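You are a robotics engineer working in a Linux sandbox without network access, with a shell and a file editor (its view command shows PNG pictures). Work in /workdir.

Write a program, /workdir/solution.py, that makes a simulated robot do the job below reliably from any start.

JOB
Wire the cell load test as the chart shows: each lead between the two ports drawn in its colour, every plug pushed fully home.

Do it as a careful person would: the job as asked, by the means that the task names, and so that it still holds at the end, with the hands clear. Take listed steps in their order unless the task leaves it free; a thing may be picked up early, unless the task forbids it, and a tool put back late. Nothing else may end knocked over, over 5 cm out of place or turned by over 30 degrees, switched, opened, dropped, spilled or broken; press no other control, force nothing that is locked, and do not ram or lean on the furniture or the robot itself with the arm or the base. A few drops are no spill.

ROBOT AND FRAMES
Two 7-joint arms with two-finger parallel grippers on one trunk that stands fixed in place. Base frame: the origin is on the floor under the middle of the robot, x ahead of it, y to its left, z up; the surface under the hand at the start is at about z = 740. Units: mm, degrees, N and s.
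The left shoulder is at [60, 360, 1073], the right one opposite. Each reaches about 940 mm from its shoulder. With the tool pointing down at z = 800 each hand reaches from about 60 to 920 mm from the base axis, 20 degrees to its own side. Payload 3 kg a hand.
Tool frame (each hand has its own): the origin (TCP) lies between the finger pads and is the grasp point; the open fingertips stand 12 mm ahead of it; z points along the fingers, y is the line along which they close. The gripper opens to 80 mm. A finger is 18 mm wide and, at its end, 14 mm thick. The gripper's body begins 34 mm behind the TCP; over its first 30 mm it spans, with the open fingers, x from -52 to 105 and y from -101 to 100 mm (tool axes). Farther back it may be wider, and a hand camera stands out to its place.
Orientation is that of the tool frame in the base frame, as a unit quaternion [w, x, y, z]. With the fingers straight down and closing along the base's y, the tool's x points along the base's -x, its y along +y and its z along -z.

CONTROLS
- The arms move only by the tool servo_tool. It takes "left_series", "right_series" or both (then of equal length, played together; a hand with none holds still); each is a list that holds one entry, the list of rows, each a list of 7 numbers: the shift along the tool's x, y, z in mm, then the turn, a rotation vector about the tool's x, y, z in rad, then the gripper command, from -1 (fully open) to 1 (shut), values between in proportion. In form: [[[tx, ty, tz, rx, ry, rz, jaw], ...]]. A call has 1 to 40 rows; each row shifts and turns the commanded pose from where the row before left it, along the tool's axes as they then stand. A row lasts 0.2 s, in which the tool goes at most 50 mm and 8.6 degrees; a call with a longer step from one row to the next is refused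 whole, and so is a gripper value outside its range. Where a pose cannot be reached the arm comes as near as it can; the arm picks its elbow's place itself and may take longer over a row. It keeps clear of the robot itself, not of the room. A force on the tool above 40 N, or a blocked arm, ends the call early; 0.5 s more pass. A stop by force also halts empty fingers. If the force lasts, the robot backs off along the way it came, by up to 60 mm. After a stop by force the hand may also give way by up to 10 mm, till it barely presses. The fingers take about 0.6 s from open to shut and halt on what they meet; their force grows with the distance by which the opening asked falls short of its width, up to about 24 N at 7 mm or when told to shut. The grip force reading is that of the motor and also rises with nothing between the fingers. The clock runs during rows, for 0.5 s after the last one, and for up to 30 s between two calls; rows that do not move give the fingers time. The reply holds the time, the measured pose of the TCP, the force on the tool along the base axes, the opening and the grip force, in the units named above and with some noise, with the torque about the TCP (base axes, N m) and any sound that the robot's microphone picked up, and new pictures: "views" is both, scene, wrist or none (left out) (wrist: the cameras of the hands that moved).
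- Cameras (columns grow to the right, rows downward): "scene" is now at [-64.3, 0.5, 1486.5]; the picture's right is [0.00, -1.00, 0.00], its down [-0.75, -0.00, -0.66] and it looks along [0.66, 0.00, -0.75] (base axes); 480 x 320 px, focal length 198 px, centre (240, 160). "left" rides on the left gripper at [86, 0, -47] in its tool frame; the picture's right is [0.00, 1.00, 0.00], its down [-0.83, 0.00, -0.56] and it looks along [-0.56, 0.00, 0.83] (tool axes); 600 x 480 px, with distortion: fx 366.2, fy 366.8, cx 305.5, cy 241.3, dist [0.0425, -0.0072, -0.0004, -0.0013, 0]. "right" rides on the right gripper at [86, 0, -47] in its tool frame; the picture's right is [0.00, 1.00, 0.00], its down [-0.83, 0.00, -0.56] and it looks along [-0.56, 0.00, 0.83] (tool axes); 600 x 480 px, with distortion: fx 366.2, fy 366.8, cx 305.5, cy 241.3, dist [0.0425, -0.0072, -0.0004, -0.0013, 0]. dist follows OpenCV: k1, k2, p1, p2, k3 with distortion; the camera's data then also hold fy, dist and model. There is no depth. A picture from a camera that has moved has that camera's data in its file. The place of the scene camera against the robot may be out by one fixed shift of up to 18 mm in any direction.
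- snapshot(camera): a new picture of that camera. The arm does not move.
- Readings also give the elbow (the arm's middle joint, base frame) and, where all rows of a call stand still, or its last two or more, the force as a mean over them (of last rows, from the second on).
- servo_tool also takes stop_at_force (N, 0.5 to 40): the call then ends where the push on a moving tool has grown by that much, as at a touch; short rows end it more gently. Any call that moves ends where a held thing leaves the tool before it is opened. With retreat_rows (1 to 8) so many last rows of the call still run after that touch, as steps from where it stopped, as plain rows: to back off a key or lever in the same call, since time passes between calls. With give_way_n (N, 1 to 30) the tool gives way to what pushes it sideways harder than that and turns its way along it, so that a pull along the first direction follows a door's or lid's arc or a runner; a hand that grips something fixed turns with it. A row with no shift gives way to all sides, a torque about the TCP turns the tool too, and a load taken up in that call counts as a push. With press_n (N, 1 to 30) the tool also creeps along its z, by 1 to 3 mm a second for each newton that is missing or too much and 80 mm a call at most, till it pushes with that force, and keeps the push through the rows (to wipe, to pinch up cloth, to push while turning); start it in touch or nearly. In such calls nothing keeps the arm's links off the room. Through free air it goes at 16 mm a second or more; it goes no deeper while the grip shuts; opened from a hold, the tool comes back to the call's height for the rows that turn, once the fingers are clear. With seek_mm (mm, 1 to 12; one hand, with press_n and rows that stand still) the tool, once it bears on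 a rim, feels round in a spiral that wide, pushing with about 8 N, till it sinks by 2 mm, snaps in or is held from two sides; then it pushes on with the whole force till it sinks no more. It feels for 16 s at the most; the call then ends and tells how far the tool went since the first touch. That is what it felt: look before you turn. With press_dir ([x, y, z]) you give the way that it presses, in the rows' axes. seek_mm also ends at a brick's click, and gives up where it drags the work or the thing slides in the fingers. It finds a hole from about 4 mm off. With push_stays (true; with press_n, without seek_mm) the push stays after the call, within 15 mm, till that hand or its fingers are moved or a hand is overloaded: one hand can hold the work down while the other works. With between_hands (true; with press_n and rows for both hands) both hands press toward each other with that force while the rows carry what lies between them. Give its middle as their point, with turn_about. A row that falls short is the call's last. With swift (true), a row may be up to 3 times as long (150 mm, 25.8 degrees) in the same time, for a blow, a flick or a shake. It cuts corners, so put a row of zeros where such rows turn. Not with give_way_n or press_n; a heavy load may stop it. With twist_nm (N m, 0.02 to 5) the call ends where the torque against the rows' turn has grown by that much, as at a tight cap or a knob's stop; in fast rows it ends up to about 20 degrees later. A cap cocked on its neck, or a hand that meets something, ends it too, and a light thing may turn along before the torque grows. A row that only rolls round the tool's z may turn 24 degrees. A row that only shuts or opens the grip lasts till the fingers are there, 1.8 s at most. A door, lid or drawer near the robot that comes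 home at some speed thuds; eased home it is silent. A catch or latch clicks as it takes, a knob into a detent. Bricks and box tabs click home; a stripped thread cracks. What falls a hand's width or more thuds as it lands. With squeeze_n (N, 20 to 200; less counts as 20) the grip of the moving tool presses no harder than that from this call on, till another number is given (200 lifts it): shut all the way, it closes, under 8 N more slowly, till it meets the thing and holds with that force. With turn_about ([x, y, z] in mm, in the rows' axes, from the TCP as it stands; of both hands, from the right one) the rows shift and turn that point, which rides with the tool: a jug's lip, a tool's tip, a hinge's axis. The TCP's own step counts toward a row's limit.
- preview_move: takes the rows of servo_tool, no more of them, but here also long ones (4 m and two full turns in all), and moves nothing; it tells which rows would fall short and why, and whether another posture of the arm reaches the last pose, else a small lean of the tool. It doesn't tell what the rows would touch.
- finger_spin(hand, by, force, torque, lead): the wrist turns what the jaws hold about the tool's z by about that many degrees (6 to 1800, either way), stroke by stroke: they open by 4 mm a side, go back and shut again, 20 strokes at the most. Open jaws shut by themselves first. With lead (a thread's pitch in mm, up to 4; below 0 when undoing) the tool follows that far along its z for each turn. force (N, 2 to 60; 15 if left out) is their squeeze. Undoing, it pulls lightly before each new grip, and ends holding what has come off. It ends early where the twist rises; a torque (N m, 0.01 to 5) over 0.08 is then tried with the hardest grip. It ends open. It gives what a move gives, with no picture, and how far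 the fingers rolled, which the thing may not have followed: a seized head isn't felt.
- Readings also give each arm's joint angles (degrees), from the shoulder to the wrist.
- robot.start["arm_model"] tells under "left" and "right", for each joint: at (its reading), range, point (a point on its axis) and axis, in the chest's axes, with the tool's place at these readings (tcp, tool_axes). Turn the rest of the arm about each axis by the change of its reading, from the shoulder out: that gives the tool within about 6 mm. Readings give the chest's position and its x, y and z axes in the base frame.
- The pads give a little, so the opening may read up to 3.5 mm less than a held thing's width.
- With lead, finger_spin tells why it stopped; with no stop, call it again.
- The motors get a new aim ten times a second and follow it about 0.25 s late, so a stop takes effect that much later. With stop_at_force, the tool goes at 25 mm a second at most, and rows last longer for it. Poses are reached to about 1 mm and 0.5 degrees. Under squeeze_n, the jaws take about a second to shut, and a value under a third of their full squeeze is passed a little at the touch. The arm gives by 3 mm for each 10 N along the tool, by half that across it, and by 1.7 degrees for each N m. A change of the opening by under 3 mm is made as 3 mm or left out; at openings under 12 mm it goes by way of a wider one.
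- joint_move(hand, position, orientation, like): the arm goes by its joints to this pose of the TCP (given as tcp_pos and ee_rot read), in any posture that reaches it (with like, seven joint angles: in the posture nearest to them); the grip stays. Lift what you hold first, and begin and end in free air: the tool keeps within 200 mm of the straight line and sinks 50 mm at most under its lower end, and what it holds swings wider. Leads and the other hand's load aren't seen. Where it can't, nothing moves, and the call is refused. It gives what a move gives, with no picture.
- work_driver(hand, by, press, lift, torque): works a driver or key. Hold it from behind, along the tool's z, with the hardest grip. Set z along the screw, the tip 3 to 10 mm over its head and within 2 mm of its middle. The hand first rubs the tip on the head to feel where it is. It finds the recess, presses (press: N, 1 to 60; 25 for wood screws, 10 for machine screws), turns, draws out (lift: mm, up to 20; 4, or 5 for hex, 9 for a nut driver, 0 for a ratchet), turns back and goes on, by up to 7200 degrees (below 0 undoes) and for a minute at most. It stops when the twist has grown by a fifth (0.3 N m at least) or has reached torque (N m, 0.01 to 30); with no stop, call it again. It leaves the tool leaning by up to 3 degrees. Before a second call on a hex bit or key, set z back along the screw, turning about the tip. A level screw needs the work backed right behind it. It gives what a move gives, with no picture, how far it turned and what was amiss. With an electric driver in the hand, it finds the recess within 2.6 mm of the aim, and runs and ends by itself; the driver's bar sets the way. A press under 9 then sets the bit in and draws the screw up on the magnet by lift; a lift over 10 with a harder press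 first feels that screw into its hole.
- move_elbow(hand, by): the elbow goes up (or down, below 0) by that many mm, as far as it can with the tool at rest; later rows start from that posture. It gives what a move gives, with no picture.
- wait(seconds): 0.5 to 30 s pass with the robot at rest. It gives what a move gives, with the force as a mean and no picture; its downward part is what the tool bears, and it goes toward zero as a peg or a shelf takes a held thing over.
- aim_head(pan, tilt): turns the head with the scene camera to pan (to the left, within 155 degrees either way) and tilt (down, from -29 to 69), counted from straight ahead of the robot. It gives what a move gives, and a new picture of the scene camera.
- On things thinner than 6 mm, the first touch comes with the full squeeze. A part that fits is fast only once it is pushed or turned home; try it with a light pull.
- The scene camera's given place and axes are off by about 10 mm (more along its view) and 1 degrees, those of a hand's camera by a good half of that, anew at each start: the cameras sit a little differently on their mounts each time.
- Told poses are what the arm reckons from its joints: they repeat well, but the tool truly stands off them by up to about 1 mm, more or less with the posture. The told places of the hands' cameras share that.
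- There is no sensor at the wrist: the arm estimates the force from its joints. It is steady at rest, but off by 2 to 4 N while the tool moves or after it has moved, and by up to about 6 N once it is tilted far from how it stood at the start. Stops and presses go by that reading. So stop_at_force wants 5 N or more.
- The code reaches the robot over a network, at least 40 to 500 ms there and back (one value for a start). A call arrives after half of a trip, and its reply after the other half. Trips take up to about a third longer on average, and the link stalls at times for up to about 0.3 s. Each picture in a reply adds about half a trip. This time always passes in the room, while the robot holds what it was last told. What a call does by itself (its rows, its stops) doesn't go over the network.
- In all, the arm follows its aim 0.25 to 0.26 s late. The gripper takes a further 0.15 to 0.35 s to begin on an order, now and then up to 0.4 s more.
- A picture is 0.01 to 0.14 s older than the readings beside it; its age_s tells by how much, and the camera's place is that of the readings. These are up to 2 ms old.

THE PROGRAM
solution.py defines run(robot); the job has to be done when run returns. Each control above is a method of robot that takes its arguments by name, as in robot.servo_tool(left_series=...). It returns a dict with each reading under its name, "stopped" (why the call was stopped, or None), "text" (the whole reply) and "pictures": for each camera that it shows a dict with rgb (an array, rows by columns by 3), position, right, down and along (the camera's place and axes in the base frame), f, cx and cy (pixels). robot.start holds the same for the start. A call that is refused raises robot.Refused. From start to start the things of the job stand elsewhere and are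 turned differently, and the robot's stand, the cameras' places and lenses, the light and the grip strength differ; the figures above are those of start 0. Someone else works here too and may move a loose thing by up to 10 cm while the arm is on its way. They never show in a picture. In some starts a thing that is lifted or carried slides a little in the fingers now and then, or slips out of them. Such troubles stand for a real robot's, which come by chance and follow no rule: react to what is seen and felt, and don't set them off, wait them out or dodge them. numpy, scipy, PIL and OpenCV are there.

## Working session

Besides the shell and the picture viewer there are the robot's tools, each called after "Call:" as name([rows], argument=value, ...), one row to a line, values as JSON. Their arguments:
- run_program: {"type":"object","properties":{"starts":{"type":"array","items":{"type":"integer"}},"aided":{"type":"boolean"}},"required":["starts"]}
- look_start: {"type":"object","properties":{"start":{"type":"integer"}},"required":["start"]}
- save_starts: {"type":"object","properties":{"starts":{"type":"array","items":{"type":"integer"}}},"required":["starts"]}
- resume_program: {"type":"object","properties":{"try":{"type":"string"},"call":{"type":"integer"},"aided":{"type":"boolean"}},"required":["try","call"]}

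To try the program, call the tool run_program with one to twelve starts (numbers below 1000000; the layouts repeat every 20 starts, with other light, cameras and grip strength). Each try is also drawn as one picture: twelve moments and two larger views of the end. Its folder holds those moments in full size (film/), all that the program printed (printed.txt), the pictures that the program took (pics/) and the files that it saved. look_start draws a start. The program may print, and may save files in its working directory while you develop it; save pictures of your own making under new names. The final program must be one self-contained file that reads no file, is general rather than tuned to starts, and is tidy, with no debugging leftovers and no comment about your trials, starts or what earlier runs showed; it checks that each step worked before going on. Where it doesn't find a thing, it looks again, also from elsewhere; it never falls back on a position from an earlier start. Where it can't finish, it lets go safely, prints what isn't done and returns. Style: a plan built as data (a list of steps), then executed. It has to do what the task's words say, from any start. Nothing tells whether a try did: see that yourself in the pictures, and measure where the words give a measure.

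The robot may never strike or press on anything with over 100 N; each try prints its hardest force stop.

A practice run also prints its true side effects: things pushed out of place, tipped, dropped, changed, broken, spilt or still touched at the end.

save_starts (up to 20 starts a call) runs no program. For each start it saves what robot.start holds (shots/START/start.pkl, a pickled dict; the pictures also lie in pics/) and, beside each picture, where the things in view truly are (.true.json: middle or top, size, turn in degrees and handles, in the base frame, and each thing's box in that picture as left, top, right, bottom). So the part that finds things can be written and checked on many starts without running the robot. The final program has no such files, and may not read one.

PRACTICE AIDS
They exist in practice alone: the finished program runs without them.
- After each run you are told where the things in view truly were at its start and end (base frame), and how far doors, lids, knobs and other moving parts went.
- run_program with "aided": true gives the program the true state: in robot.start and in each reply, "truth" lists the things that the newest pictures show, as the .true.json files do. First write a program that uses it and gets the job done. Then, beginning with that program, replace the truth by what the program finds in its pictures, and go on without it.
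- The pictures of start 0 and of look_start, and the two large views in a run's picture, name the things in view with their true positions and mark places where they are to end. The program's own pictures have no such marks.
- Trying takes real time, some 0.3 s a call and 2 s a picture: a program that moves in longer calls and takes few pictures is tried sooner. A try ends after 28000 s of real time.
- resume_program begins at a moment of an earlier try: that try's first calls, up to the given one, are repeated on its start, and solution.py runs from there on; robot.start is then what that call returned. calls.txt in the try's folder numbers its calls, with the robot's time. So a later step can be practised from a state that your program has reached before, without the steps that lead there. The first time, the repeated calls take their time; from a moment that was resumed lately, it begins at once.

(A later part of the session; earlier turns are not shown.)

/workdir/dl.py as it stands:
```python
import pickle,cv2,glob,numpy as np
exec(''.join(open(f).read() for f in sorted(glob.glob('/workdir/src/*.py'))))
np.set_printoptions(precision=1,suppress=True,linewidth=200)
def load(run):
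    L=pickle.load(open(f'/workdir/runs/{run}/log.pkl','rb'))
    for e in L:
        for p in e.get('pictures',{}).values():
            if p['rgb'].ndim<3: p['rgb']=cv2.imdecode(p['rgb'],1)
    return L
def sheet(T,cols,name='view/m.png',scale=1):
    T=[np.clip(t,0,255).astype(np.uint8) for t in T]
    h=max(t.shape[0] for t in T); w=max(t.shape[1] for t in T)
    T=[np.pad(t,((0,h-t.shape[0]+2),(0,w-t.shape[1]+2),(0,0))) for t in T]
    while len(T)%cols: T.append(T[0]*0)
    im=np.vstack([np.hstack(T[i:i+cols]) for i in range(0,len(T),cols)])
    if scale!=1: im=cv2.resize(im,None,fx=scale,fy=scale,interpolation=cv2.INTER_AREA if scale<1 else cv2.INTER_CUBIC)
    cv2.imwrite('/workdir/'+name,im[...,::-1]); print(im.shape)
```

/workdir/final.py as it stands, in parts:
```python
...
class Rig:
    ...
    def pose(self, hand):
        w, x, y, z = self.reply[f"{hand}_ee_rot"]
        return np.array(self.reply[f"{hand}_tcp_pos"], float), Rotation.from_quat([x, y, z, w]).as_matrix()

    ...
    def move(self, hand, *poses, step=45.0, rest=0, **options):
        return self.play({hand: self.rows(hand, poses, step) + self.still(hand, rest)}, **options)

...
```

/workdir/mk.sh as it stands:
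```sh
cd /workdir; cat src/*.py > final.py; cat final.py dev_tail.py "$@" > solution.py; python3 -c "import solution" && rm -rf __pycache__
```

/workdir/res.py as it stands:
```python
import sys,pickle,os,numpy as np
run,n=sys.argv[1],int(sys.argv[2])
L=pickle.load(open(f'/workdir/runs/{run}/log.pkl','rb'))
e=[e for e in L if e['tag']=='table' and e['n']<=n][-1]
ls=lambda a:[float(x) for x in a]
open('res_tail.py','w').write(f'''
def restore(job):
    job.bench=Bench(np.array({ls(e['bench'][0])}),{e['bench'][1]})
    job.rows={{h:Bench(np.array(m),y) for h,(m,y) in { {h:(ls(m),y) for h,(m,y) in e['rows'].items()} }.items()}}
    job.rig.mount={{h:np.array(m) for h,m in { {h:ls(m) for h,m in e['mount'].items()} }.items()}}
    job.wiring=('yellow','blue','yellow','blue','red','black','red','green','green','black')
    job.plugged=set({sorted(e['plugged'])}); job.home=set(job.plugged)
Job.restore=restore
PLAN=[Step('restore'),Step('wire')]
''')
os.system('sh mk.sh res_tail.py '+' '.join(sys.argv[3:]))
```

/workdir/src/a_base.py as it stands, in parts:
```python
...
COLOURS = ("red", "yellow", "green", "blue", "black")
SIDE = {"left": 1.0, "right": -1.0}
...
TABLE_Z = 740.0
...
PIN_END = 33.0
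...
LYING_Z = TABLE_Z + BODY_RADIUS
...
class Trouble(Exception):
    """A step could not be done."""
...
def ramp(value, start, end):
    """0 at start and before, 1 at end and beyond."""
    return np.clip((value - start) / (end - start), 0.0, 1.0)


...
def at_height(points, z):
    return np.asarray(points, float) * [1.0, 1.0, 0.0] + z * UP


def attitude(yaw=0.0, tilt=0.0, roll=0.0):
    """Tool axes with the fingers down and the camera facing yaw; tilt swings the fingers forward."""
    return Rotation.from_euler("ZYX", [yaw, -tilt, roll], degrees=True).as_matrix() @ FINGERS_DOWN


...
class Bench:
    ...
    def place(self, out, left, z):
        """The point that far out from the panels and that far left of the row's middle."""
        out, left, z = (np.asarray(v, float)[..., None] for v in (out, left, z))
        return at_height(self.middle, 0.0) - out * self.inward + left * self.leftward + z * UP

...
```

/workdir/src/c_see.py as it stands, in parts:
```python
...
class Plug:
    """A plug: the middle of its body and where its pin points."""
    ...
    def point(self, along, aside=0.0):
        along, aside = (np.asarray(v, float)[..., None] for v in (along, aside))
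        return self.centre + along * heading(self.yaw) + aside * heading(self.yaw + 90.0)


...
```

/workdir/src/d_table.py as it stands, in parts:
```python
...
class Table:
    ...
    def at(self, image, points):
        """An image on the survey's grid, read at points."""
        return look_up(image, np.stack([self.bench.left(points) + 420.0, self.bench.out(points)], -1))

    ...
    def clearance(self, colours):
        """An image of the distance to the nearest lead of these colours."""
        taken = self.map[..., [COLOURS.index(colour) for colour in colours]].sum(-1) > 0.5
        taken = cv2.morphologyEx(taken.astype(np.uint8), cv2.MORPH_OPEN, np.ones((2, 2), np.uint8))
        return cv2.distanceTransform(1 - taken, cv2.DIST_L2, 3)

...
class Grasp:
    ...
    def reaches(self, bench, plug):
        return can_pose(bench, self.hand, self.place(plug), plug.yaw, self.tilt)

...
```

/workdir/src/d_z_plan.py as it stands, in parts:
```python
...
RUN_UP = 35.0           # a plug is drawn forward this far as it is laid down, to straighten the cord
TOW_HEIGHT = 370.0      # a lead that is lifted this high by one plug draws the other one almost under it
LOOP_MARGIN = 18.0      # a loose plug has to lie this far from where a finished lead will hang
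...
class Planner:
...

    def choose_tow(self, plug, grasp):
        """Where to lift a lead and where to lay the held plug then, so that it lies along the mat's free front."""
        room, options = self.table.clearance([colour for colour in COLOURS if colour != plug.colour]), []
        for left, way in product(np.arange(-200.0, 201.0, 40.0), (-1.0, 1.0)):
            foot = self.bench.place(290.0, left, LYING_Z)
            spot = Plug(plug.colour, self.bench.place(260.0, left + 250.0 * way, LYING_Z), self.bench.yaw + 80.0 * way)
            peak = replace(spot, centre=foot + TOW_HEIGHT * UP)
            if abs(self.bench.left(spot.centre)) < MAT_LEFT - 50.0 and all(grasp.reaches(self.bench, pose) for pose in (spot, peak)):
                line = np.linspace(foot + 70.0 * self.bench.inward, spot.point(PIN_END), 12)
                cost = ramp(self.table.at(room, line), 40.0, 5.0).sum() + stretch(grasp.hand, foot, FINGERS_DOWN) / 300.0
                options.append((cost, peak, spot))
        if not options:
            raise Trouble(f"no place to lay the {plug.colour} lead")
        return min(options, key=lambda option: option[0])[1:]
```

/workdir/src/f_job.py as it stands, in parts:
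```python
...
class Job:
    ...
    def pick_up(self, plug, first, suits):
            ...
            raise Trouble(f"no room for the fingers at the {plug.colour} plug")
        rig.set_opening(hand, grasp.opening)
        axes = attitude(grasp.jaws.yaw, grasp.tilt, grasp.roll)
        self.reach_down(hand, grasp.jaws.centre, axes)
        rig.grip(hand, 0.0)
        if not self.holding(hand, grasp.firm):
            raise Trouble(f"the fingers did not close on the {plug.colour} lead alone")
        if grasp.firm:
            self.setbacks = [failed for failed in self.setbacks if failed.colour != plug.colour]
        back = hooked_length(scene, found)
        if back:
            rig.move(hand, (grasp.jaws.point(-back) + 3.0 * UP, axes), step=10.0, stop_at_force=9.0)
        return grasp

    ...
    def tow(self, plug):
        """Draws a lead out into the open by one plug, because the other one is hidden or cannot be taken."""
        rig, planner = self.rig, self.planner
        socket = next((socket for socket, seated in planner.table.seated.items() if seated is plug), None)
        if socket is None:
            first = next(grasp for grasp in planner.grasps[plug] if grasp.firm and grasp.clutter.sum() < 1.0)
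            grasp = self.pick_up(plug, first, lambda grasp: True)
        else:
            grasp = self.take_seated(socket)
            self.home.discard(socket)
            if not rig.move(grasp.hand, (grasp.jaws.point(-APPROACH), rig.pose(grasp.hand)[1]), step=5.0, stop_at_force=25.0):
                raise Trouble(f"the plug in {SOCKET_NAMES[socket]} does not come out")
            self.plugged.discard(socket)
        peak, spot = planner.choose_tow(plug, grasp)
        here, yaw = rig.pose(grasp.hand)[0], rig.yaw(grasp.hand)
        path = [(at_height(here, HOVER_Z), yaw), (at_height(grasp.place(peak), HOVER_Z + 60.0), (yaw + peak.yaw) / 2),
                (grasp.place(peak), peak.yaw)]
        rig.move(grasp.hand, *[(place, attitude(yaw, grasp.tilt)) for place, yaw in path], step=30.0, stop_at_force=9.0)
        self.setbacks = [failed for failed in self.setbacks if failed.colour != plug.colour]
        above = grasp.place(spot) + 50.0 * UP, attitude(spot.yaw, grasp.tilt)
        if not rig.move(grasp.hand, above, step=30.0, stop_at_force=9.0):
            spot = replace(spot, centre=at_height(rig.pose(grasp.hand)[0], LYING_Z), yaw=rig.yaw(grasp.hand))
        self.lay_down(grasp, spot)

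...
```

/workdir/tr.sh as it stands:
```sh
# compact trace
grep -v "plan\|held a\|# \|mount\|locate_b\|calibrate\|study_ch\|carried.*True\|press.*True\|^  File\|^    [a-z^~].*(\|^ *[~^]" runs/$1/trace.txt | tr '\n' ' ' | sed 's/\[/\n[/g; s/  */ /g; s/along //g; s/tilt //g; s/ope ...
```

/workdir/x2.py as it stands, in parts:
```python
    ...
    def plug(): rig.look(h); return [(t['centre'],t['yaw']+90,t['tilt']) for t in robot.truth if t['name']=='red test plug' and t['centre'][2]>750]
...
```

Call:
resume_program(try="011_start13", call=245)

```text
start 13: the program ran to its end; ended at 1008 s after 117 calls; force stops 0; side effects: none; picture: runs/013_start13/film.png
truly, at the start (base frame, mm): yellow test lead middle [497.0, -71.0, 743.0]; yellow test plug middle [618.0, -46.0, 746.0], turned -91.0 degrees; yellow test plug middle [618.0, -98.0, 746.0], turned -91.0 degrees; blue test lead middle [408.0, -305.0, 743.0]; blue test plug middle [511.0, -238.0, 746.0], turned -69.0 degrees; blue test plug middle [529.0, -286.0, 746.0], turned -69.0 degrees; red test lead middle [491.0, 16.0, 743.0]; red test plug middle [602.0, 69.0, 746.0], turned -77.0 degrees; red test plug middle [614.0, 18.0, 746.0], turned -77.0 degrees; green test lead middle [408.0, 142.0, 743.0]; green test plug middle [519.0, 195.0, 746.0], turned -77.0 degrees; green test plug middle [531.0, 144.0, 746.0], turned -77.0 degrees; black test lead middle [503.0, -160.0, 743.0]; black test plug middle [626.0, -173.0, 746.0], turned -108.0 degrees; black test plug middle [610.0, -223.0, 746.0], turned -108.0 degrees; orange director element middle [487.0, -406.0, 753.0], turned -87.0 degrees
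truly, at the end (base frame, mm): yellow test lead middle [555.0, 119.0, 751.0]; yellow test plug middle [668.0, 196.0, 766.0], turned -90.0 degrees; yellow test plug middle [668.0, 80.0, 766.0], turned -90.0 degrees; blue test lead middle [565.0, 95.0, 754.0]; blue test plug middle [668.0, 40.0, 766.0], turned -90.0 degrees; blue test plug middle [668.0, 156.0, 766.0], turned -90.0 degrees; red test lead middle [554.0, -60.0, 754.0]; red test plug middle [668.0, 0.0, 766.0], turned -91.0 degrees; red test plug middle [669.0, -116.0, 766.0], turned -90.0 degrees; green test lead middle [550.0, -193.0, 754.0]; green test plug middle [669.0, -156.0, 766.0], turned -90.0 degrees; green test plug middle [669.0, -232.0, 766.0], turned -90.0 degrees; black test lead middle [566.0, -156.0, 752.0]; black test plug middle [668.0, -40.0, 766.0], turned -90.0 degrees; black test plug middle [669.0, -272.0, 766.0], turned -90.0 degrees; orange director element middle [487.0, -406.0, 753.0], turned -87.0 degrees
All ten plugs are home as the chart shows.
```

```bash
cd /workdir && sh tr.sh 013_start13; python3 vt.py 013_start13 0 9
```

```text
[0 t=610] restore 
[0 t=610] wire 
[4 t=613] plug_in green(235,124,-24) 8 r -2 0 c0 w11.2 
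[20 t=670] plug_in green(170,160,109) 7 r -2 0 c0 w10.9 back65 
[37 t=737] tow red(15,-78,0) 
[52 t=803] plug_in red(259,162,77) 4 l -2 0 c0 w12 press 24 False out 27.5 TROUBLE the red plug did not find CELL OUT+ 
[71 t=881] plug_in red(296,-43,-113) 6 l -2 0 c0 w11.7 
[87 t=935] plug_in red(129,-5,-102) 4 r -2 0 c0 w10.9 press 24 False out 18.8 stands_out yellow 0.5 
[] stands_out blue 0.25 
[] stands_out yellow 0 
[] stands_out blue 0 
[] stands_out red -0.75 
[] stands_out black -0.25 
[] stands_out red -0.25 
[] stands_out green 0.5 
[] stands_out green -0.25 
[] stands_out black 1.75 
[] real 278 
7
(792, 1516, 3)
```

View /workdir/view/m.png

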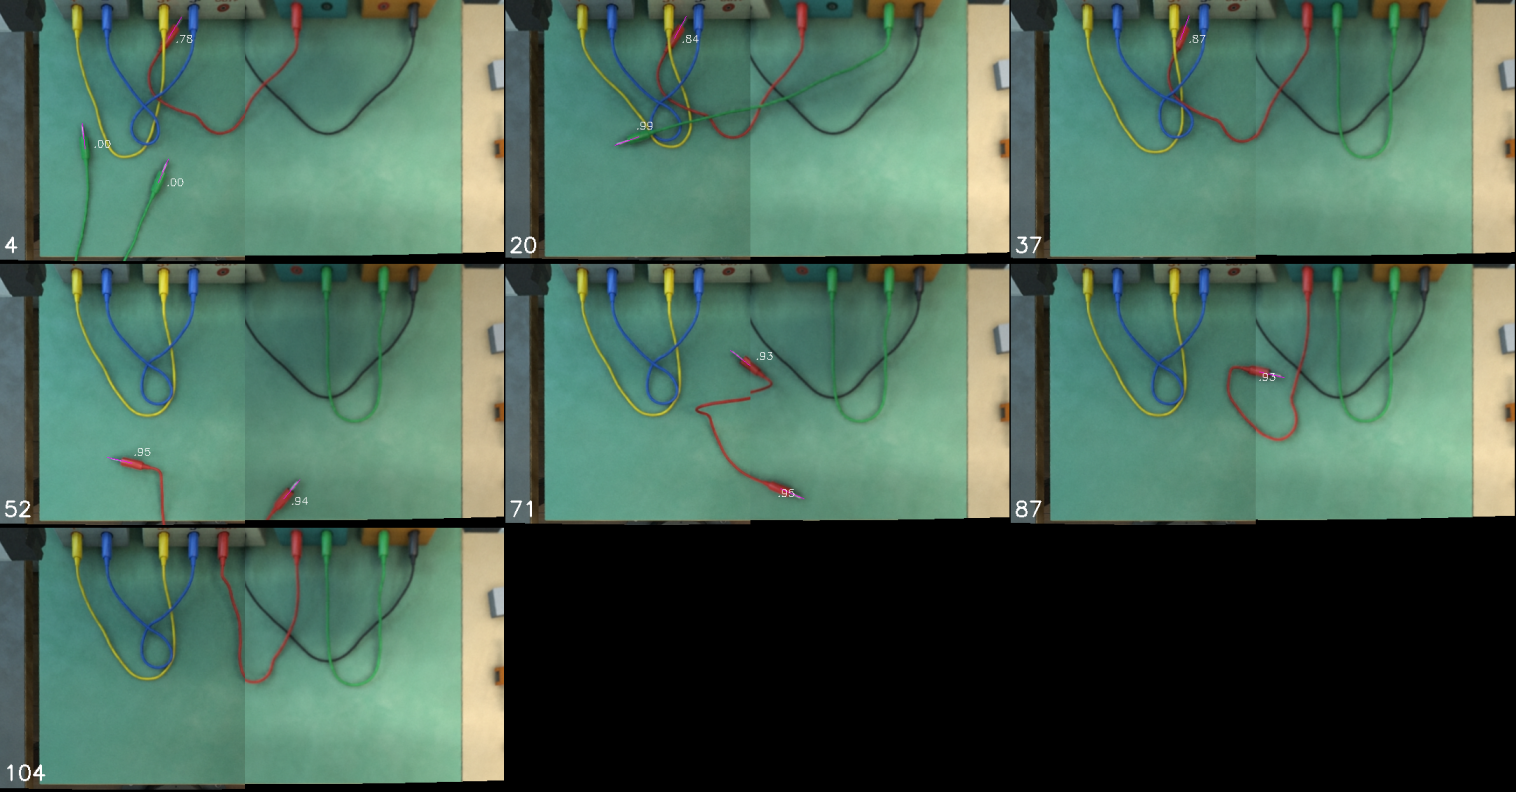

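```bash
cd /workdir && grep -A12 "^\[52 " runs/013_start13/trace.txt | cut -c1-170; python3 - <<'E'
from dl import *
L=load('013_start13')
P=[list(e['pictures'].values())[0]['rgb'] for e in L if e.get('pictures') and e['tag'] in('inhand','pick_up') and 52<e['n']<95]
sheet(P[:6],3,scale=.85)
E
```

```text
[52 t=803] plug_in red(259,162,77) 4
    grasp l along -2.0 tilt 0.0  clutter 0.0  w12.0 
    carried (43,38,0) True
     # 61 plug_in the force on the tool changed by as much | None
    press 24.0 False out 27.5
    carried red(149,10,-10) True
     # 65 lay_down the force on the tool changed by as much | None
   TROUBLE the red plug did not find CELL OUT+
   plan [] pl-red6 pl-red4
[71 t=881] plug_in red(296,-43,-113) 6
    grasp l along -2.0 tilt 0.0  clutter 0.0  w11.7 
    carried (42,-78,0) True
     # 80 plug_in the force on the tool changed by as much | None
(410, 1535, 3)
```

View /workdir/view/m.png

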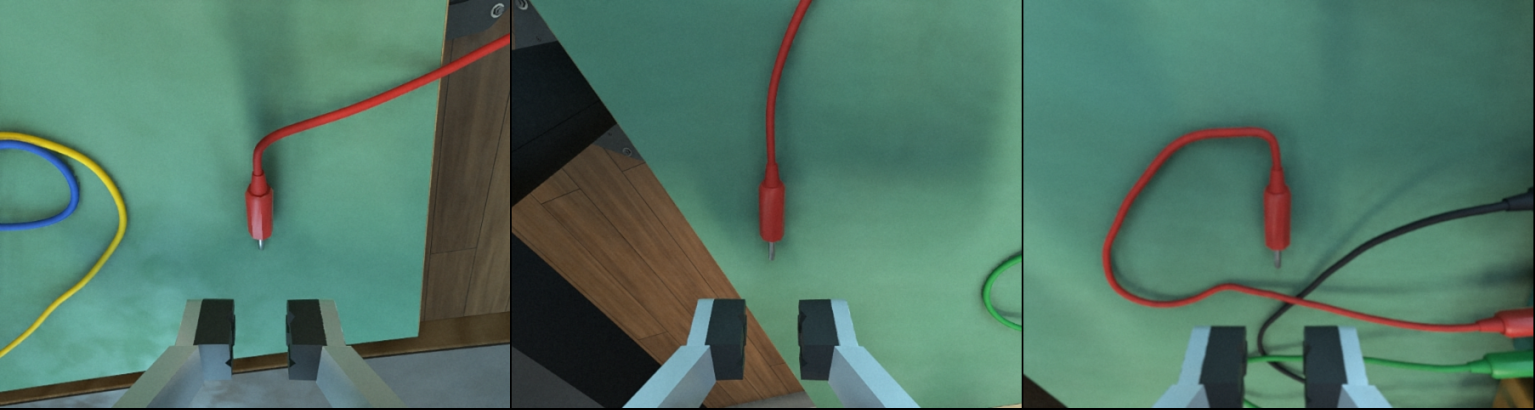

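```bash
cd /workdir && cat > ed.py <<'E'
def sub(f,a,b):
    f='/workdir/'+f; s=open(f).read(); assert s.count(a)==1,(f,s.count(a),a); open(f,'w').write(s.replace(a,b))
def cut(f,a,b,new):
    f='/workdir/'+f; s=open(f).read(); i=s.index(a); j=s.index(b,i) if b else len(s); open(f,'w').write(s[:i]+new+s[j:])
E
python3 - <<'E'
from ed import *
f='src/d_z_plan.py'
sub(f,'TOW_HEIGHT = 370.0','TOW_HEIGHT = 325.0')
cut(f,'    def choose_tow',None,'''    def choose_tow(self, plug, grasp):
        """Where to lift a lead and where to lay the held plug then, so that it lies along the mat's free front."""
        bench, side, options = self.bench, SIDE[grasp.hand], []
        room = self.table.clearance([colour for colour in COLOURS if colour != plug.colour])
        for left, out in product(side * np.arange(90.0, 251.0, 20.0), (225.0, 255.0)):
            foot = bench.place(out + 30.0, left, LYING_Z)
            spot = Plug(plug.colour, bench.place(out, left - 310.0 * side, LYING_Z), bench.yaw - 85.0 * side)
            if grasp.reaches(bench, spot):
                line = np.linspace(foot + 50.0 * bench.inward, spot.point(PIN_END), 12)
                options.append((ramp(self.table.at(room, line), 40.0, 5.0).sum() + abs(left) / 300.0, foot, spot))
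        if not options:
            raise Trouble(f"no place to lay the {plug.colour} lead")
        return min(options, key=lambda option: option[0])[1:]
''')
f='src/f_job.py'
cut(f,'        peak, spot = planner.choose_tow','        self.setbacks = [failed','''        foot, spot = planner.choose_tow(plug, grasp)
        here, yaw, away = rig.pose(grasp.hand)[0], rig.yaw(grasp.hand), self.bench.yaw - 140.0 * SIDE[grasp.hand]
        # The pin keeps pointing away from the pull, so that the cord is not kinked behind the plug.
        path = [(at_height(here + part * (foot - here), TABLE_Z + height), attitude(yaw + part * (away - yaw), tilt))
                for part, height, tilt in ((0.0, 80.0, grasp.tilt), (0.5, 110.0, grasp.tilt), (1.0, 140.0, 15.0),
                                           (1.0, TOW_HEIGHT, 45.0))]
        rig.move(grasp.hand, *path, step=30.0, stop_at_force=12.0)
''')
E
python3 res.py 011_start13 245
```

```text
(no output)
```

Call:
resume_program(try="011_start13", call=245)

```text
start 13: the program ran to its end; ended at 998 s after 129 calls; force stops 0; side effects: none; picture: runs/014_start13/film.png
truly, at the start (base frame, mm): yellow test lead middle [497.0, -71.0, 743.0]; yellow test plug middle [618.0, -46.0, 746.0], turned -91.0 degrees; yellow test plug middle [618.0, -98.0, 746.0], turned -91.0 degrees; blue test lead middle [408.0, -305.0, 743.0]; blue test plug middle [511.0, -238.0, 746.0], turned -69.0 degrees; blue test plug middle [529.0, -286.0, 746.0], turned -69.0 degrees; red test lead middle [491.0, 16.0, 743.0]; red test plug middle [602.0, 69.0, 746.0], turned -77.0 degrees; red test plug middle [614.0, 18.0, 746.0], turned -77.0 degrees; green test lead middle [408.0, 142.0, 743.0]; green test plug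 middle [519.0, 195.0, 746.0], turned -77.0 degrees; green test plug middle [531.0, 144.0, 746.0], turned -77.0 degrees; black test lead middle [503.0, -160.0, 743.0]; black test plug middle [626.0, -173.0, 746.0], turned -108.0 degrees; black test plug middle [610.0, -223.0, 746.0], turned -108.0 degrees; orange director element middle [487.0, -406.0, 753.0], turned -87.0 degrees
truly, at the end (base frame, mm): yellow test lead middle [557.0, 113.0, 750.0]; yellow test plug middle [668.0, 196.0, 766.0], turned -90.0 degrees; yellow test plug middle [668.0, 80.0, 766.0], turned -90.0 degrees; blue test lead middle [564.0, 95.0, 753.0]; blue test plug middle [668.0, 40.0, 766.0], turned -90.0 degrees; blue test plug middle [668.0, 156.0, 766.0], turned -90.0 degrees; red test lead middle [558.0, -44.0, 761.0]; red test plug middle [668.0, 0.0, 766.0], turned 90.0 degrees; red test plug middle [669.0, -116.0, 766.0], turned 90.0 degrees; green test lead middle [550.0, -194.0, 754.0]; green test plug middle [668.0, -156.0, 766.0], turned -90.0 degrees; green test plug middle [669.0, -232.0, 766.0], turned -90.0 degrees; black test lead middle [566.0, -155.0, 751.0]; black test plug middle [668.0, -40.0, 766.0], turned -90.0 degrees; black test plug middle [669.0, -272.0, 766.0], turned -90.0 degrees; orange director element middle [487.0, -406.0, 753.0], turned -87.0 degrees
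All ten plugs are home as the chart shows.
```

```bash
cd /workdir && sed -i 's/grep -v "plan/grep -v "stands_\\|plan/' tr.sh; sh tr.sh 014_start13; python3 vt.py 014_start13 2 8
```

```text
[0 t=610] restore 
[0 t=610] wire 
[4 t=613] plug_in green(235,125,-24) 8 r -2 0 c0 w10.9 
[20 t=667] plug_in green(172,160,110) 7 r -2 0 c0 w11.2 back65 press 24 False out 22.3 
[38 t=722] shift red(29,109,-28) 4 TROUBLE something is in the way of the fingers 
[49 t=740] tow red(15,-78,0) 
[64 t=801] plug_in red(250,216,85) 4 l -2 0 c0 w11.2 press 24 False out 27.9 TROUBLE the red plug did not find CELL OUT+ 
[83 t=872] plug_in red(262,-5,-138) 6 l -2 0 c0 w10.9 
[99 t=923] plug_in red(115,35,120) 4 r -2 0 c0.1 w10.9 press 24 False out 19.8 real 286 
8
(528, 1516, 3)
```

View /workdir/view/m.png

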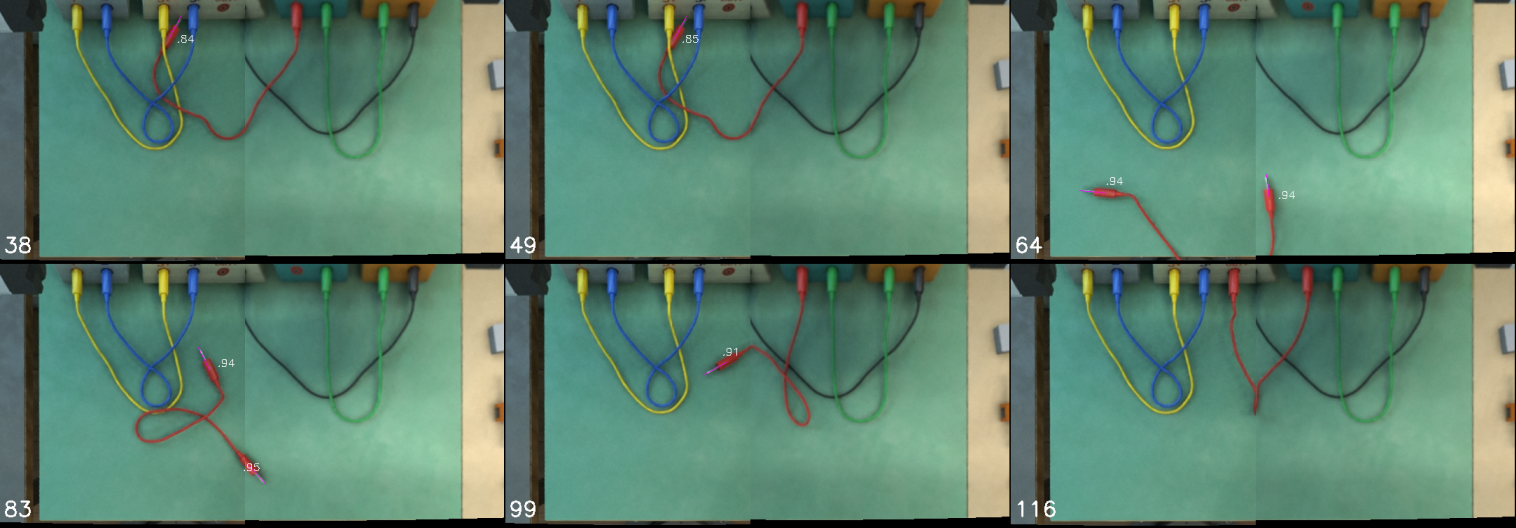

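```bash
cd /workdir && python3 - <<'E'
from ed import *
sub('src/d_z_plan.py','(225.0, 255.0)','(210.0, 235.0)')
sub('src/d_z_plan.py','bench.place(out + 30.0, left, LYING_Z)','bench.place(out + 20.0, left, LYING_Z)')
E
sh mk.sh
```

```text
(no output)
```

Call:
run_program(starts=[11,13,16,19,0,1,2,3,4,5], aided=true)

```text
start 11: the program ran to its end; ended at 722 s after 263 calls; force stops 0; side effects: none; picture: runs/015_start11/film.png
truly, at the start (base frame, mm): yellow test lead middle [532.0, -145.0, 743.0]; yellow test plug middle [651.0, -122.0, 746.0], turned -97.0 degrees; yellow test plug middle [654.0, -173.0, 746.0], turned -89.0 degrees; blue test lead middle [562.0, -401.0, 743.0]; blue test plug middle [684.0, -390.0, 746.0], turned -97.0 degrees; blue test plug middle [678.0, -441.0, 746.0], turned -97.0 degrees; red test lead middle [524.0, -39.0, 744.0]; red test plug middle [646.0, -32.0, 746.0], turned -98.0 degrees; red test plug middle [639.0, -83.0, 746.0], turned -99.0 degrees; green test lead middle [593.0, -37.0, 743.0]; green test plug middle [716.0, -30.0, 746.0], turned -100.0 degrees; green test plug middle [707.0, -82.0, 746.0], turned -100.0 degrees; black test lead middle [502.0, -167.0, 743.0]; black test plug middle [615.0, -219.0, 746.0], turned -130.0 degrees; black test plug middle [581.0, -259.0, 746.0], turned -121.0 degrees; orange director element middle [587.0, -506.0, 753.0], turned -87.0 degrees
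truly, at the end (base frame, mm): yellow test lead middle [692.0, -29.0, 764.0]; yellow test plug middle [768.0, 96.0, 766.0], turned -89.0 degrees; yellow test plug middle [768.0, -20.0, 766.0], turned -89.0 degrees; blue test lead middle [562.0, -401.0, 743.0]; red test lead middle [518.0, -95.0, 744.0]; red test plug middle [638.0, -122.0, 746.0], turned 84.0 degrees; red test plug middle [634.0, -106.0, 746.0], turned 69.0 degrees; green test lead middle [642.0, -248.0, 753.0]; green test plug middle [690.0, -82.0, 746.0], turned 152.0 degrees; black test lead middle [691.0, -222.0, 757.0]; black test plug middle [767.0, -140.0, 766.0], turned 90.0 degrees; wiring chart middle [1006.0, -245.0, 873.0], turned -91.0 degrees; dipole lid middle [692.0, -505.0, 746.0], turned -82.0 degrees; orange director element middle [587.0, -506.0, 753.0], turned -87.0 degrees; logger screwdriver middle [750.0, 528.0, 755.0], turned 0.0 degrees
CRASH untimeError('too many troubles')
                                             ^^^^^^^^^^^^^^^^^^^^^^^^^^^^^^^^^^^^^^^
RuntimeError: too many troubles

start 13: the program ran to its end; ended at 697 s after 266 calls; force stops 0; side effects: none; picture: runs/015_start13/film.png
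truly, at the start (base frame, mm): yellow test lead middle [497.0, -71.0, 743.0]; yellow test plug middle [618.0, -46.0, 746.0], turned -91.0 degrees; yellow test plug middle [618.0, -98.0, 746.0], turned -91.0 degrees; blue test lead middle [408.0, -305.0, 743.0]; blue test plug middle [511.0, -238.0, 746.0], turned -69.0 degrees; blue test plug middle [529.0, -286.0, 746.0], turned -69.0 degrees; red test lead middle [491.0, 16.0, 743.0]; red test plug middle [602.0, 69.0, 746.0], turned -77.0 degrees; red test plug middle [614.0, 18.0, 746.0], turned -77.0 degrees; green test lead middle [408.0, 142.0, 743.0]; green test plug middle [519.0, 195.0, 746.0], turned -77.0 degrees; green test plug middle [531.0, 144.0, 746.0], turned -77.0 degrees; black test lead middle [503.0, -160.0, 743.0]; black test plug middle [626.0, -173.0, 746.0], turned -108.0 degrees; black test plug middle [610.0, -223.0, 746.0], turned -108.0 degrees; orange director element middle [487.0, -406.0, 753.0], turned -87.0 degrees
truly, at the end (base frame, mm): yellow test lead middle [552.0, 126.0, 752.0]; yellow test plug middle [668.0, 196.0, 766.0], turned -89.0 degrees; yellow test plug middle [668.0, 80.0, 766.0], turned -90.0 degrees; blue test lead middle [565.0, 86.0, 754.0]; blue test plug middle [668.0, 40.0, 766.0], turned -90.0 degrees; blue test plug middle [668.0, 156.0, 766.0], turned -90.0 degrees; red test lead middle [551.0, -59.0, 753.0]; red test plug middle [668.0, 0.0, 766.0], turned -90.0 degrees; red test plug middle [669.0, -116.0, 766.0], turned -90.0 degrees; green test lead middle [550.0, -194.0, 754.0]; green test plug middle [669.0, -156.0, 766.0], turned -90.0 degrees; green test plug middle [669.0, -232.0, 766.0], turned -90.0 degrees; black test lead middle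 [565.0, -155.0, 752.0]; black test plug middle [668.0, -40.0, 766.0], turned -90.0 degrees; black test plug middle [669.0, -272.0, 766.0], turned -90.0 degrees; orange director element middle [487.0, -406.0, 753.0], turned -87.0 degrees
All ten plugs are home as the chart shows.

start 16: the program ran to its end; ended at 1036 s after 363 calls; force stops 0; side effects: none; picture: runs/015_start16/film.png
truly, at the start (base frame, mm): yellow test lead middle [463.0, -21.0, 743.0]; yellow test plug middle [573.0, 35.0, 746.0], turned -76.0 degrees; yellow test plug middle [586.0, -16.0, 746.0], turned -77.0 degrees; blue test lead middle [376.0, -252.0, 743.0]; blue test plug middle [470.0, -174.0, 746.0], turned -62.0 degrees; blue test plug middle [495.0, -220.0, 746.0], turned -62.0 degrees; red test lead middle [423.0, 126.0, 743.0]; red test plug middle [545.0, 145.0, 746.0], turned -94.0 degrees; red test plug middle [541.0, 93.0, 746.0], turned -94.0 degrees; green test lead middle [497.0, 217.0, 743.0]; green test plug middle [613.0, 260.0, 746.0], turned -82.0 degrees; green test plug middle [620.0, 209.0, 746.0], turned -82.0 degrees; black test lead middle [420.0, -74.0, 743.0]; black test plug middle [542.0, -63.0, 746.0], turned -97.0 degrees; black test plug middle [537.0, -115.0, 746.0], turned -98.0 degrees; orange director element middle [487.0, -356.0, 753.0], turned -87.0 degrees
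truly, at the end (base frame, mm): yellow test lead middle [552.0, 179.0, 752.0]; yellow test plug middle [668.0, 130.0, 766.0], turned -90.0 degrees; blue test lead middle [584.0, 164.0, 760.0]; blue test plug middle [668.0, 90.0, 766.0], turned -90.0 degrees; red test lead middle [572.0, -49.0, 765.0]; red test plug middle [668.0, 50.0, 766.0], turned -90.0 degrees; red test plug middle [668.0, -66.0, 766.0], turned -90.0 degrees; green test lead middle [550.0, -144.0, 752.0]; green test plug middle [668.0, -106.0, 766.0], turned -91.0 degrees; green test plug middle [669.0, -182.0, 766.0], turned -90.0 degrees; black test lead middle [587.0, -97.0, 778.0]; black test plug middle [668.0, 10.0, 766.0], turned -90.0 degrees; black test plug middle [669.0, -222.0, 766.0], turned 154.0 degrees; green director element middle [487.0, -417.0, 753.0], turned -94.0 degrees; black dipole element middle [487.0, -478.0, 757.0], turned -88.0 degrees; orange director element middle [487.0, -356.0, 753.0], turned -87.0 degrees
All ten plugs are home as the chart shows.

start 19: the program ran to its end; ended at 791 s after 295 calls; force stops 0; side effects: none; picture: runs/015_start19/film.png
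truly, at the start (base frame, mm): yellow test lead middle [520.0, -13.0, 743.0]; yellow test plug middle [636.0, -20.0, 746.0], turned -108.0 degrees; yellow test plug middle [635.0, -72.0, 746.0], turned -107.0 degrees; blue test lead middle [559.0, -330.0, 743.0]; blue test plug middle [648.0, -244.0, 746.0], turned -58.0 degrees; blue test plug middle [675.0, -288.0, 746.0], turned -58.0 degrees; red test lead middle [556.0, 45.0, 744.0]; red test plug middle [682.0, 72.0, 746.0], turned -88.0 degrees; red test plug middle [671.0, 21.0, 746.0], turned -91.0 degrees; green test lead middle [585.0, 154.0, 743.0]; green test plug middle [687.0, 223.0, 746.0], turned -68.0 degrees; green test plug middle [707.0, 175.0, 746.0], turned -68.0 degrees; black test lead middle [577.0, -90.0, 743.0]; black test plug middle [699.0, -118.0, 746.0], turned -121.0 degrees; black test plug middle [672.0, -163.0, 746.0], turned -121.0 degrees; orange director element middle [587.0, -406.0, 753.0], turned -87.0 degrees
truly, at the end (base frame, mm): yellow test lead middle [652.0, 131.0, 750.0]; yellow test plug middle [768.0, 196.0, 766.0], turned -90.0 degrees; yellow test plug middle [768.0, 80.0, 766.0], turned -90.0 degrees; blue test lead middle [673.0, 94.0, 758.0]; blue test plug middle [768.0, 156.0, 766.0], turned -90.0 degrees; blue test plug middle [768.0, 40.0, 766.0], turned -90.0 degrees; red test lead middle [651.0, -58.0, 754.0]; red test plug middle [768.0, 0.0, 766.0], turned -90.0 degrees; red test plug middle [768.0, -116.0, 766.0], turned -90.0 degrees; green test lead middle [659.0, -201.0, 756.0]; green test plug middle [768.0, -156.0, 766.0], turned 90.0 degrees; green test plug middle [769.0, -232.0, 766.0], turned 133.0 degrees; black test lead middle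 [666.0, -160.0, 751.0]; black test plug middle [768.0, -40.0, 766.0], turned -90.0 degrees; black test plug middle [768.0, -272.0, 766.0], turned -90.0 degrees; orange director element middle [587.0, -406.0, 753.0], turned -87.0 degrees
All ten plugs are home as the chart shows.

start 0: the program ran to its end; ended at 755 s after 308 calls; force stops 0; side effects: none; picture: runs/015_start0/film.png
truly, at the start (base frame, mm): yellow test lead middle [491.0, -36.0, 743.0]; yellow test plug middle [598.0, 27.0, 746.0], turned -72.0 degrees; yellow test plug middle [614.0, -23.0, 746.0], turned -72.0 degrees; blue test lead middle [412.0, -198.0, 743.0]; blue test plug middle [530.0, -154.0, 746.0], turned -84.0 degrees; blue test plug middle [532.0, -207.0, 746.0], turned -76.0 degrees; red test lead middle [526.0, 98.0, 743.0]; red test plug middle [644.0, 133.0, 746.0], turned -86.0 degrees; red test plug middle [648.0, 81.0, 746.0], turned -86.0 degrees; green test lead middle [479.0, 206.0, 743.0]; green test plug middle [585.0, 268.0, 746.0], turned -72.0 degrees; green test plug middle [602.0, 219.0, 746.0], turned -72.0 degrees; black test lead middle [488.0, -168.0, 743.0]; black test plug middle [596.0, -108.0, 746.0], turned -73.0 degrees; black test plug middle [611.0, -158.0, 746.0], turned -73.0 degrees; dipole lid middle [642.0, -355.0, 746.0], turned -82.0 degrees
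truly, at the end (base frame, mm): yellow test lead middle [601.0, 191.0, 751.0]; yellow test plug middle [718.0, 130.0, 766.0], turned -90.0 degrees; blue test lead middle [612.0, 143.0, 753.0]; blue test plug middle [718.0, 90.0, 766.0], turned -90.0 degrees; red test lead middle [601.0, -10.0, 752.0]; red test plug middle [718.0, 50.0, 766.0], turned -90.0 degrees; red test plug middle [718.0, -66.0, 766.0], turned -90.0 degrees; green test lead middle [604.0, -142.0, 760.0]; green test plug middle [718.0, -182.0, 766.0], turned -90.0 degrees; green test plug middle [718.0, -106.0, 766.0], turned 98.0 degrees; black test lead middle [615.0, -105.0, 753.0]; black test plug middle [718.0, 10.0, 766.0], turned -90.0 degrees; black test plug middle [718.0, -222.0, 766.0], turned -90.0 degrees; green director element middle [537.0, -417.0, 753.0], turned -94.0 degrees; black dipole element middle [537.0, -479.0, 757.0], turned -88.0 degrees; orange director element middle [537.0, -356.0, 753.0], turned -87.0 degrees
All ten plugs are home as the chart shows.

start 1: the program ran to its end; ended at 736 s after 280 calls; force stops 0; side effects: none; picture: runs/015_start1/film.png
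truly, at the start (base frame, mm): yellow test lead middle [578.0, -130.0, 743.0]; yellow test plug middle [687.0, -71.0, 746.0], turned -74.0 degrees; yellow test plug middle [701.0, -120.0, 746.0], turned -74.0 degrees; blue test lead middle [424.0, -228.0, 739.0]; blue test plug middle [544.0, -201.0, 746.0], turned -89.0 degrees; blue test plug middle [545.0, -253.0, 746.0], turned -89.0 degrees; red test lead middle [583.0, 41.0, 744.0]; red test plug middle [705.0, 23.0, 746.0], turned -113.0 degrees; red test plug middle [685.0, -26.0, 746.0], turned -104.0 degrees; green test lead middle [574.0, 59.0, 744.0]; green test plug middle [674.0, 130.0, 746.0], turned -69.0 degrees; green test plug middle [695.0, 83.0, 746.0], turned -67.0 degrees; black test lead middle [614.0, -270.0, 743.0]; black test plug middle [729.0, -239.0, 746.0], turned -87.0 degrees; black test plug middle [731.0, -290.0, 746.0], turned -87.0 degrees; orange director element middle [587.0, -456.0, 753.0], turned -87.0 degrees
truly, at the end (base frame, mm): yellow test lead middle [695.0, 74.0, 759.0]; yellow test plug middle [768.0, 146.0, 766.0], turned 90.0 degrees; yellow test plug middle [768.0, 30.0, 766.0], turned -108.0 degrees; blue test lead middle [651.0, 51.0, 753.0]; blue test plug middle [768.0, 106.0, 766.0], turned -90.0 degrees; blue test plug middle [768.0, -10.0, 766.0], turned -90.0 degrees; red test lead middle [651.0, -110.0, 753.0]; red test plug middle [768.0, -50.0, 766.0], turned -90.0 degrees; red test plug middle [769.0, -166.0, 766.0], turned -90.0 degrees; green test lead middle [654.0, -244.0, 756.0]; green test plug middle [769.0, -206.0, 766.0], turned 90.0 degrees; green test plug middle [769.0, -282.0, 766.0], turned 90.0 degrees; black test lead middle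 [666.0, -204.0, 751.0]; black test plug middle [769.0, -90.0, 766.0], turned -90.0 degrees; black test plug middle [769.0, -322.0, 766.0], turned -90.0 degrees; orange director element middle [587.0, -456.0, 753.0], turned -87.0 degrees
All ten plugs are home as the chart shows.

start 2: the program ran to its end; ended at 766 s after 297 calls; force stops 0; side effects: none; picture: runs/015_start2/film.png
truly, at the start (base frame, mm): yellow test lead middle [516.0, -21.0, 743.0]; yellow test plug middle [637.0, 1.0, 746.0], turned -92.0 degrees; yellow test plug middle [636.0, -50.0, 746.0], turned -91.0 degrees; blue test lead middle [438.0, -76.0, 741.0]; blue test plug middle [561.0, -60.0, 746.0], turned -88.0 degrees; blue test plug middle [555.0, -111.0, 746.0], turned -96.0 degrees; red test lead middle [562.0, 63.0, 743.0]; red test plug middle [681.0, 94.0, 746.0], turned -87.0 degrees; red test plug middle [683.0, 42.0, 746.0], turned -87.0 degrees; green test lead middle [567.0, 305.0, 743.0]; green test plug middle [683.0, 264.0, 746.0], turned -122.0 degrees; green test plug middle [656.0, 220.0, 746.0], turned -122.0 degrees; black test lead middle [582.0, -92.0, 742.0]; black test plug middle [706.0, -64.0, 746.0], turned -111.0 degrees; black test plug middle [687.0, -113.0, 746.0], turned -111.0 degrees; orange director element middle [587.0, -356.0, 753.0], turned -87.0 degrees
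truly, at the end (base frame, mm): yellow test lead middle [651.0, 194.0, 752.0]; yellow test plug middle [768.0, 130.0, 766.0], turned -90.0 degrees; blue test lead middle [651.0, 155.0, 754.0]; blue test plug middle [768.0, 90.0, 766.0], turned -90.0 degrees; red test lead middle [652.0, -12.0, 751.0]; red test plug middle [768.0, 50.0, 766.0], turned -90.0 degrees; red test plug middle [769.0, -66.0, 766.0], turned -90.0 degrees; green test lead middle [660.0, -132.0, 754.0]; green test plug middle [769.0, -106.0, 766.0], turned 89.0 degrees; green test plug middle [769.0, -182.0, 766.0], turned 90.0 degrees; black test lead middle [670.0, -117.0, 751.0]; black test plug middle [768.0, 10.0, 766.0], turned -90.0 degrees; black test plug middle [769.0, -222.0, 766.0], turned -90.0 degrees; aerial boom middle [485.0, -566.0, 747.0], turned -90.0 degrees; green director element middle [587.0, -417.0, 753.0], turned -94.0 degrees; black dipole element middle [587.0, -478.0, 757.0], turned -88.0 degrees
All ten plugs are home as the chart shows.

start 3: the program ran to its end; ended at 994 s after 370 calls; force stops 0; side effects: none; picture: runs/015_start3/film.png
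truly, at the start (base frame, mm): yellow test lead middle [520.0, -44.0, 743.0]; yellow test plug middle [637.0, -3.0, 746.0], turned -83.0 degrees; yellow test plug middle [642.0, -53.0, 746.0], turned -83.0 degrees; blue test lead middle [436.0, -187.0, 743.0]; blue test plug middle [558.0, -167.0, 746.0], turned -93.0 degrees; blue test plug middle [555.0, -219.0, 746.0], turned -93.0 degrees; red test lead middle [466.0, 62.0, 744.0]; red test plug middle [583.0, 99.0, 746.0], turned -82.0 degrees; red test plug middle [589.0, 47.0, 746.0], turned -86.0 degrees; green test lead middle [496.0, 121.0, 743.0]; green test plug middle [595.0, 194.0, 746.0], turned -65.0 degrees; green test plug middle [617.0, 147.0, 746.0], turned -68.0 degrees; black test lead middle [548.0, -98.0, 743.0]; black test plug middle [670.0, -104.0, 746.0], turned -101.0 degrees; black test plug middle [658.0, -154.0, 746.0], turned -106.0 degrees; orange director element middle [537.0, -406.0, 753.0], turned -87.0 degrees
truly, at the end (base frame, mm): yellow test lead middle [603.0, 128.0, 751.0]; yellow test plug middle [718.0, 196.0, 766.0], turned -90.0 degrees; yellow test plug middle [718.0, 80.0, 766.0], turned -90.0 degrees; blue test lead middle [612.0, 97.0, 755.0]; blue test plug middle [718.0, 40.0, 766.0], turned -90.0 degrees; blue test plug middle [718.0, 156.0, 766.0], turned -90.0 degrees; red test lead middle [601.0, -63.0, 754.0]; red test plug middle [718.0, 0.0, 766.0], turned -90.0 degrees; red test plug middle [719.0, -116.0, 766.0], turned -90.0 degrees; green test lead middle [603.0, -182.0, 751.0]; green test plug middle [719.0, -156.0, 766.0], turned -125.0 degrees; green test plug middle [719.0, -232.0, 766.0], turned 90.0 degrees; black test lead middle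 [619.0, -161.0, 759.0]; black test plug middle [718.0, -40.0, 766.0], turned 90.0 degrees; black test plug middle [719.0, -272.0, 766.0], turned -90.0 degrees; orange director element middle [537.0, -406.0, 753.0], turned -87.0 degrees
All ten plugs are home as the chart shows.

start 4: the program ran to its end; ended at 894 s after 306 calls; force stops 0; side effects: none; picture: runs/015_start4/film.png
truly, at the start (base frame, mm): yellow test lead middle [491.0, -64.0, 743.0]; yellow test plug middle [614.0, -67.0, 746.0], turned -103.0 degrees; yellow test plug middle [602.0, -118.0, 746.0], turned -103.0 degrees; blue test lead middle [426.0, -354.0, 743.0]; blue test plug middle [509.0, -263.0, 746.0], turned -54.0 degrees; blue test plug middle [539.0, -305.0, 746.0], turned -54.0 degrees; red test lead middle [414.0, -24.0, 744.0]; red test plug middle [526.0, 34.0, 746.0], turned -74.0 degrees; red test plug middle [535.0, -19.0, 746.0], turned -73.0 degrees; green test lead middle [443.0, 106.0, 743.0]; green test plug middle [564.0, 131.0, 746.0], turned -91.0 degrees; green test plug middle [563.0, 79.0, 746.0], turned -91.0 degrees; black test lead middle [501.0, -265.0, 743.0]; black test plug middle [618.0, -226.0, 746.0], turned -84.0 degrees; black test plug middle [624.0, -277.0, 746.0], turned -84.0 degrees; orange director element middle [487.0, -456.0, 753.0], turned -87.0 degrees
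truly, at the end (base frame, mm): yellow test lead middle [551.0, 91.0, 752.0]; yellow test plug middle [668.0, 146.0, 766.0], turned -90.0 degrees; yellow test plug middle [668.0, 30.0, 766.0], turned -90.0 degrees; blue test lead middle [562.0, 43.0, 754.0]; blue test plug middle [668.0, -10.0, 766.0], turned -90.0 degrees; blue test plug middle [668.0, 106.0, 766.0], turned -90.0 degrees; red test lead middle [552.0, -110.0, 751.0]; red test plug middle [668.0, -50.0, 766.0], turned -90.0 degrees; red test plug middle [669.0, -166.0, 766.0], turned -90.0 degrees; green test lead middle [551.0, -234.0, 752.0]; green test plug middle [669.0, -206.0, 766.0], turned -90.0 degrees; green test plug middle [669.0, -282.0, 766.0], turned -90.0 degrees; black test lead middle [565.0, -206.0, 753.0]; black test plug middle [668.0, -90.0, 766.0], turned -90.0 degrees; black test plug middle [669.0, -322.0, 766.0], turned -90.0 degrees; orange director element middle [487.0, -456.0, 753.0], turned -87.0 degrees
All ten plugs are home as the chart shows.

start 5: the program ran to its end; ended at 939 s after 364 calls; force stops 0; side effects: none; picture: runs/015_start5/film.png
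truly, at the start (base frame, mm): yellow test lead middle [425.0, -104.0, 743.0]; yellow test plug middle [525.0, -31.0, 746.0], turned -67.0 degrees; yellow test plug middle [546.0, -78.0, 746.0], turned -66.0 degrees; blue test lead middle [450.0, -259.0, 743.0]; blue test plug middle [572.0, -246.0, 746.0], turned -96.0 degrees; blue test plug middle [567.0, -298.0, 746.0], turned -96.0 degrees; red test lead middle [496.0, -45.0, 743.0]; red test plug middle [615.0, -7.0, 746.0], turned -83.0 degrees; red test plug middle [617.0, -60.0, 746.0], turned -84.0 degrees; green test lead middle [468.0, 147.0, 743.0]; green test plug middle [587.0, 180.0, 746.0], turned -87.0 degrees; green test plug middle [590.0, 128.0, 746.0], turned -87.0 degrees; black test lead middle [488.0, -211.0, 743.0]; black test plug middle [581.0, -130.0, 746.0], turned -61.0 degrees; black test plug middle [606.0, -176.0, 746.0], turned -61.0 degrees; orange director element middle [487.0, -406.0, 753.0], turned -87.0 degrees
truly, at the end (base frame, mm): yellow test lead middle [562.0, 106.0, 755.0]; yellow test plug middle [668.0, 196.0, 766.0], turned -90.0 degrees; yellow test plug middle [668.0, 80.0, 766.0], turned -90.0 degrees; blue test lead middle [608.0, 37.0, 793.0]; blue test plug middle [668.0, 40.0, 766.0], turned -90.0 degrees; blue test plug middle [668.0, 156.0, 766.0], turned -89.0 degrees; red test lead middle [577.0, -19.0, 761.0]; red test plug middle [668.0, 0.0, 766.0], turned 90.0 degrees; red test plug middle [668.0, -116.0, 766.0], turned 90.0 degrees; green test lead middle [565.0, -216.0, 763.0]; green test plug middle [668.0, -232.0, 766.0], turned -90.0 degrees; green test plug middle [668.0, -156.0, 766.0], turned -98.0 degrees; black test lead middle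 [606.0, -127.0, 784.0]; black test plug middle [668.0, -40.0, 766.0], turned 90.0 degrees; black test plug middle [668.0, -272.0, 766.0], turned 35.0 degrees; orange director element middle [487.0, -406.0, 753.0], turned -87.0 degrees
All ten plugs are home as the chart shows.
```

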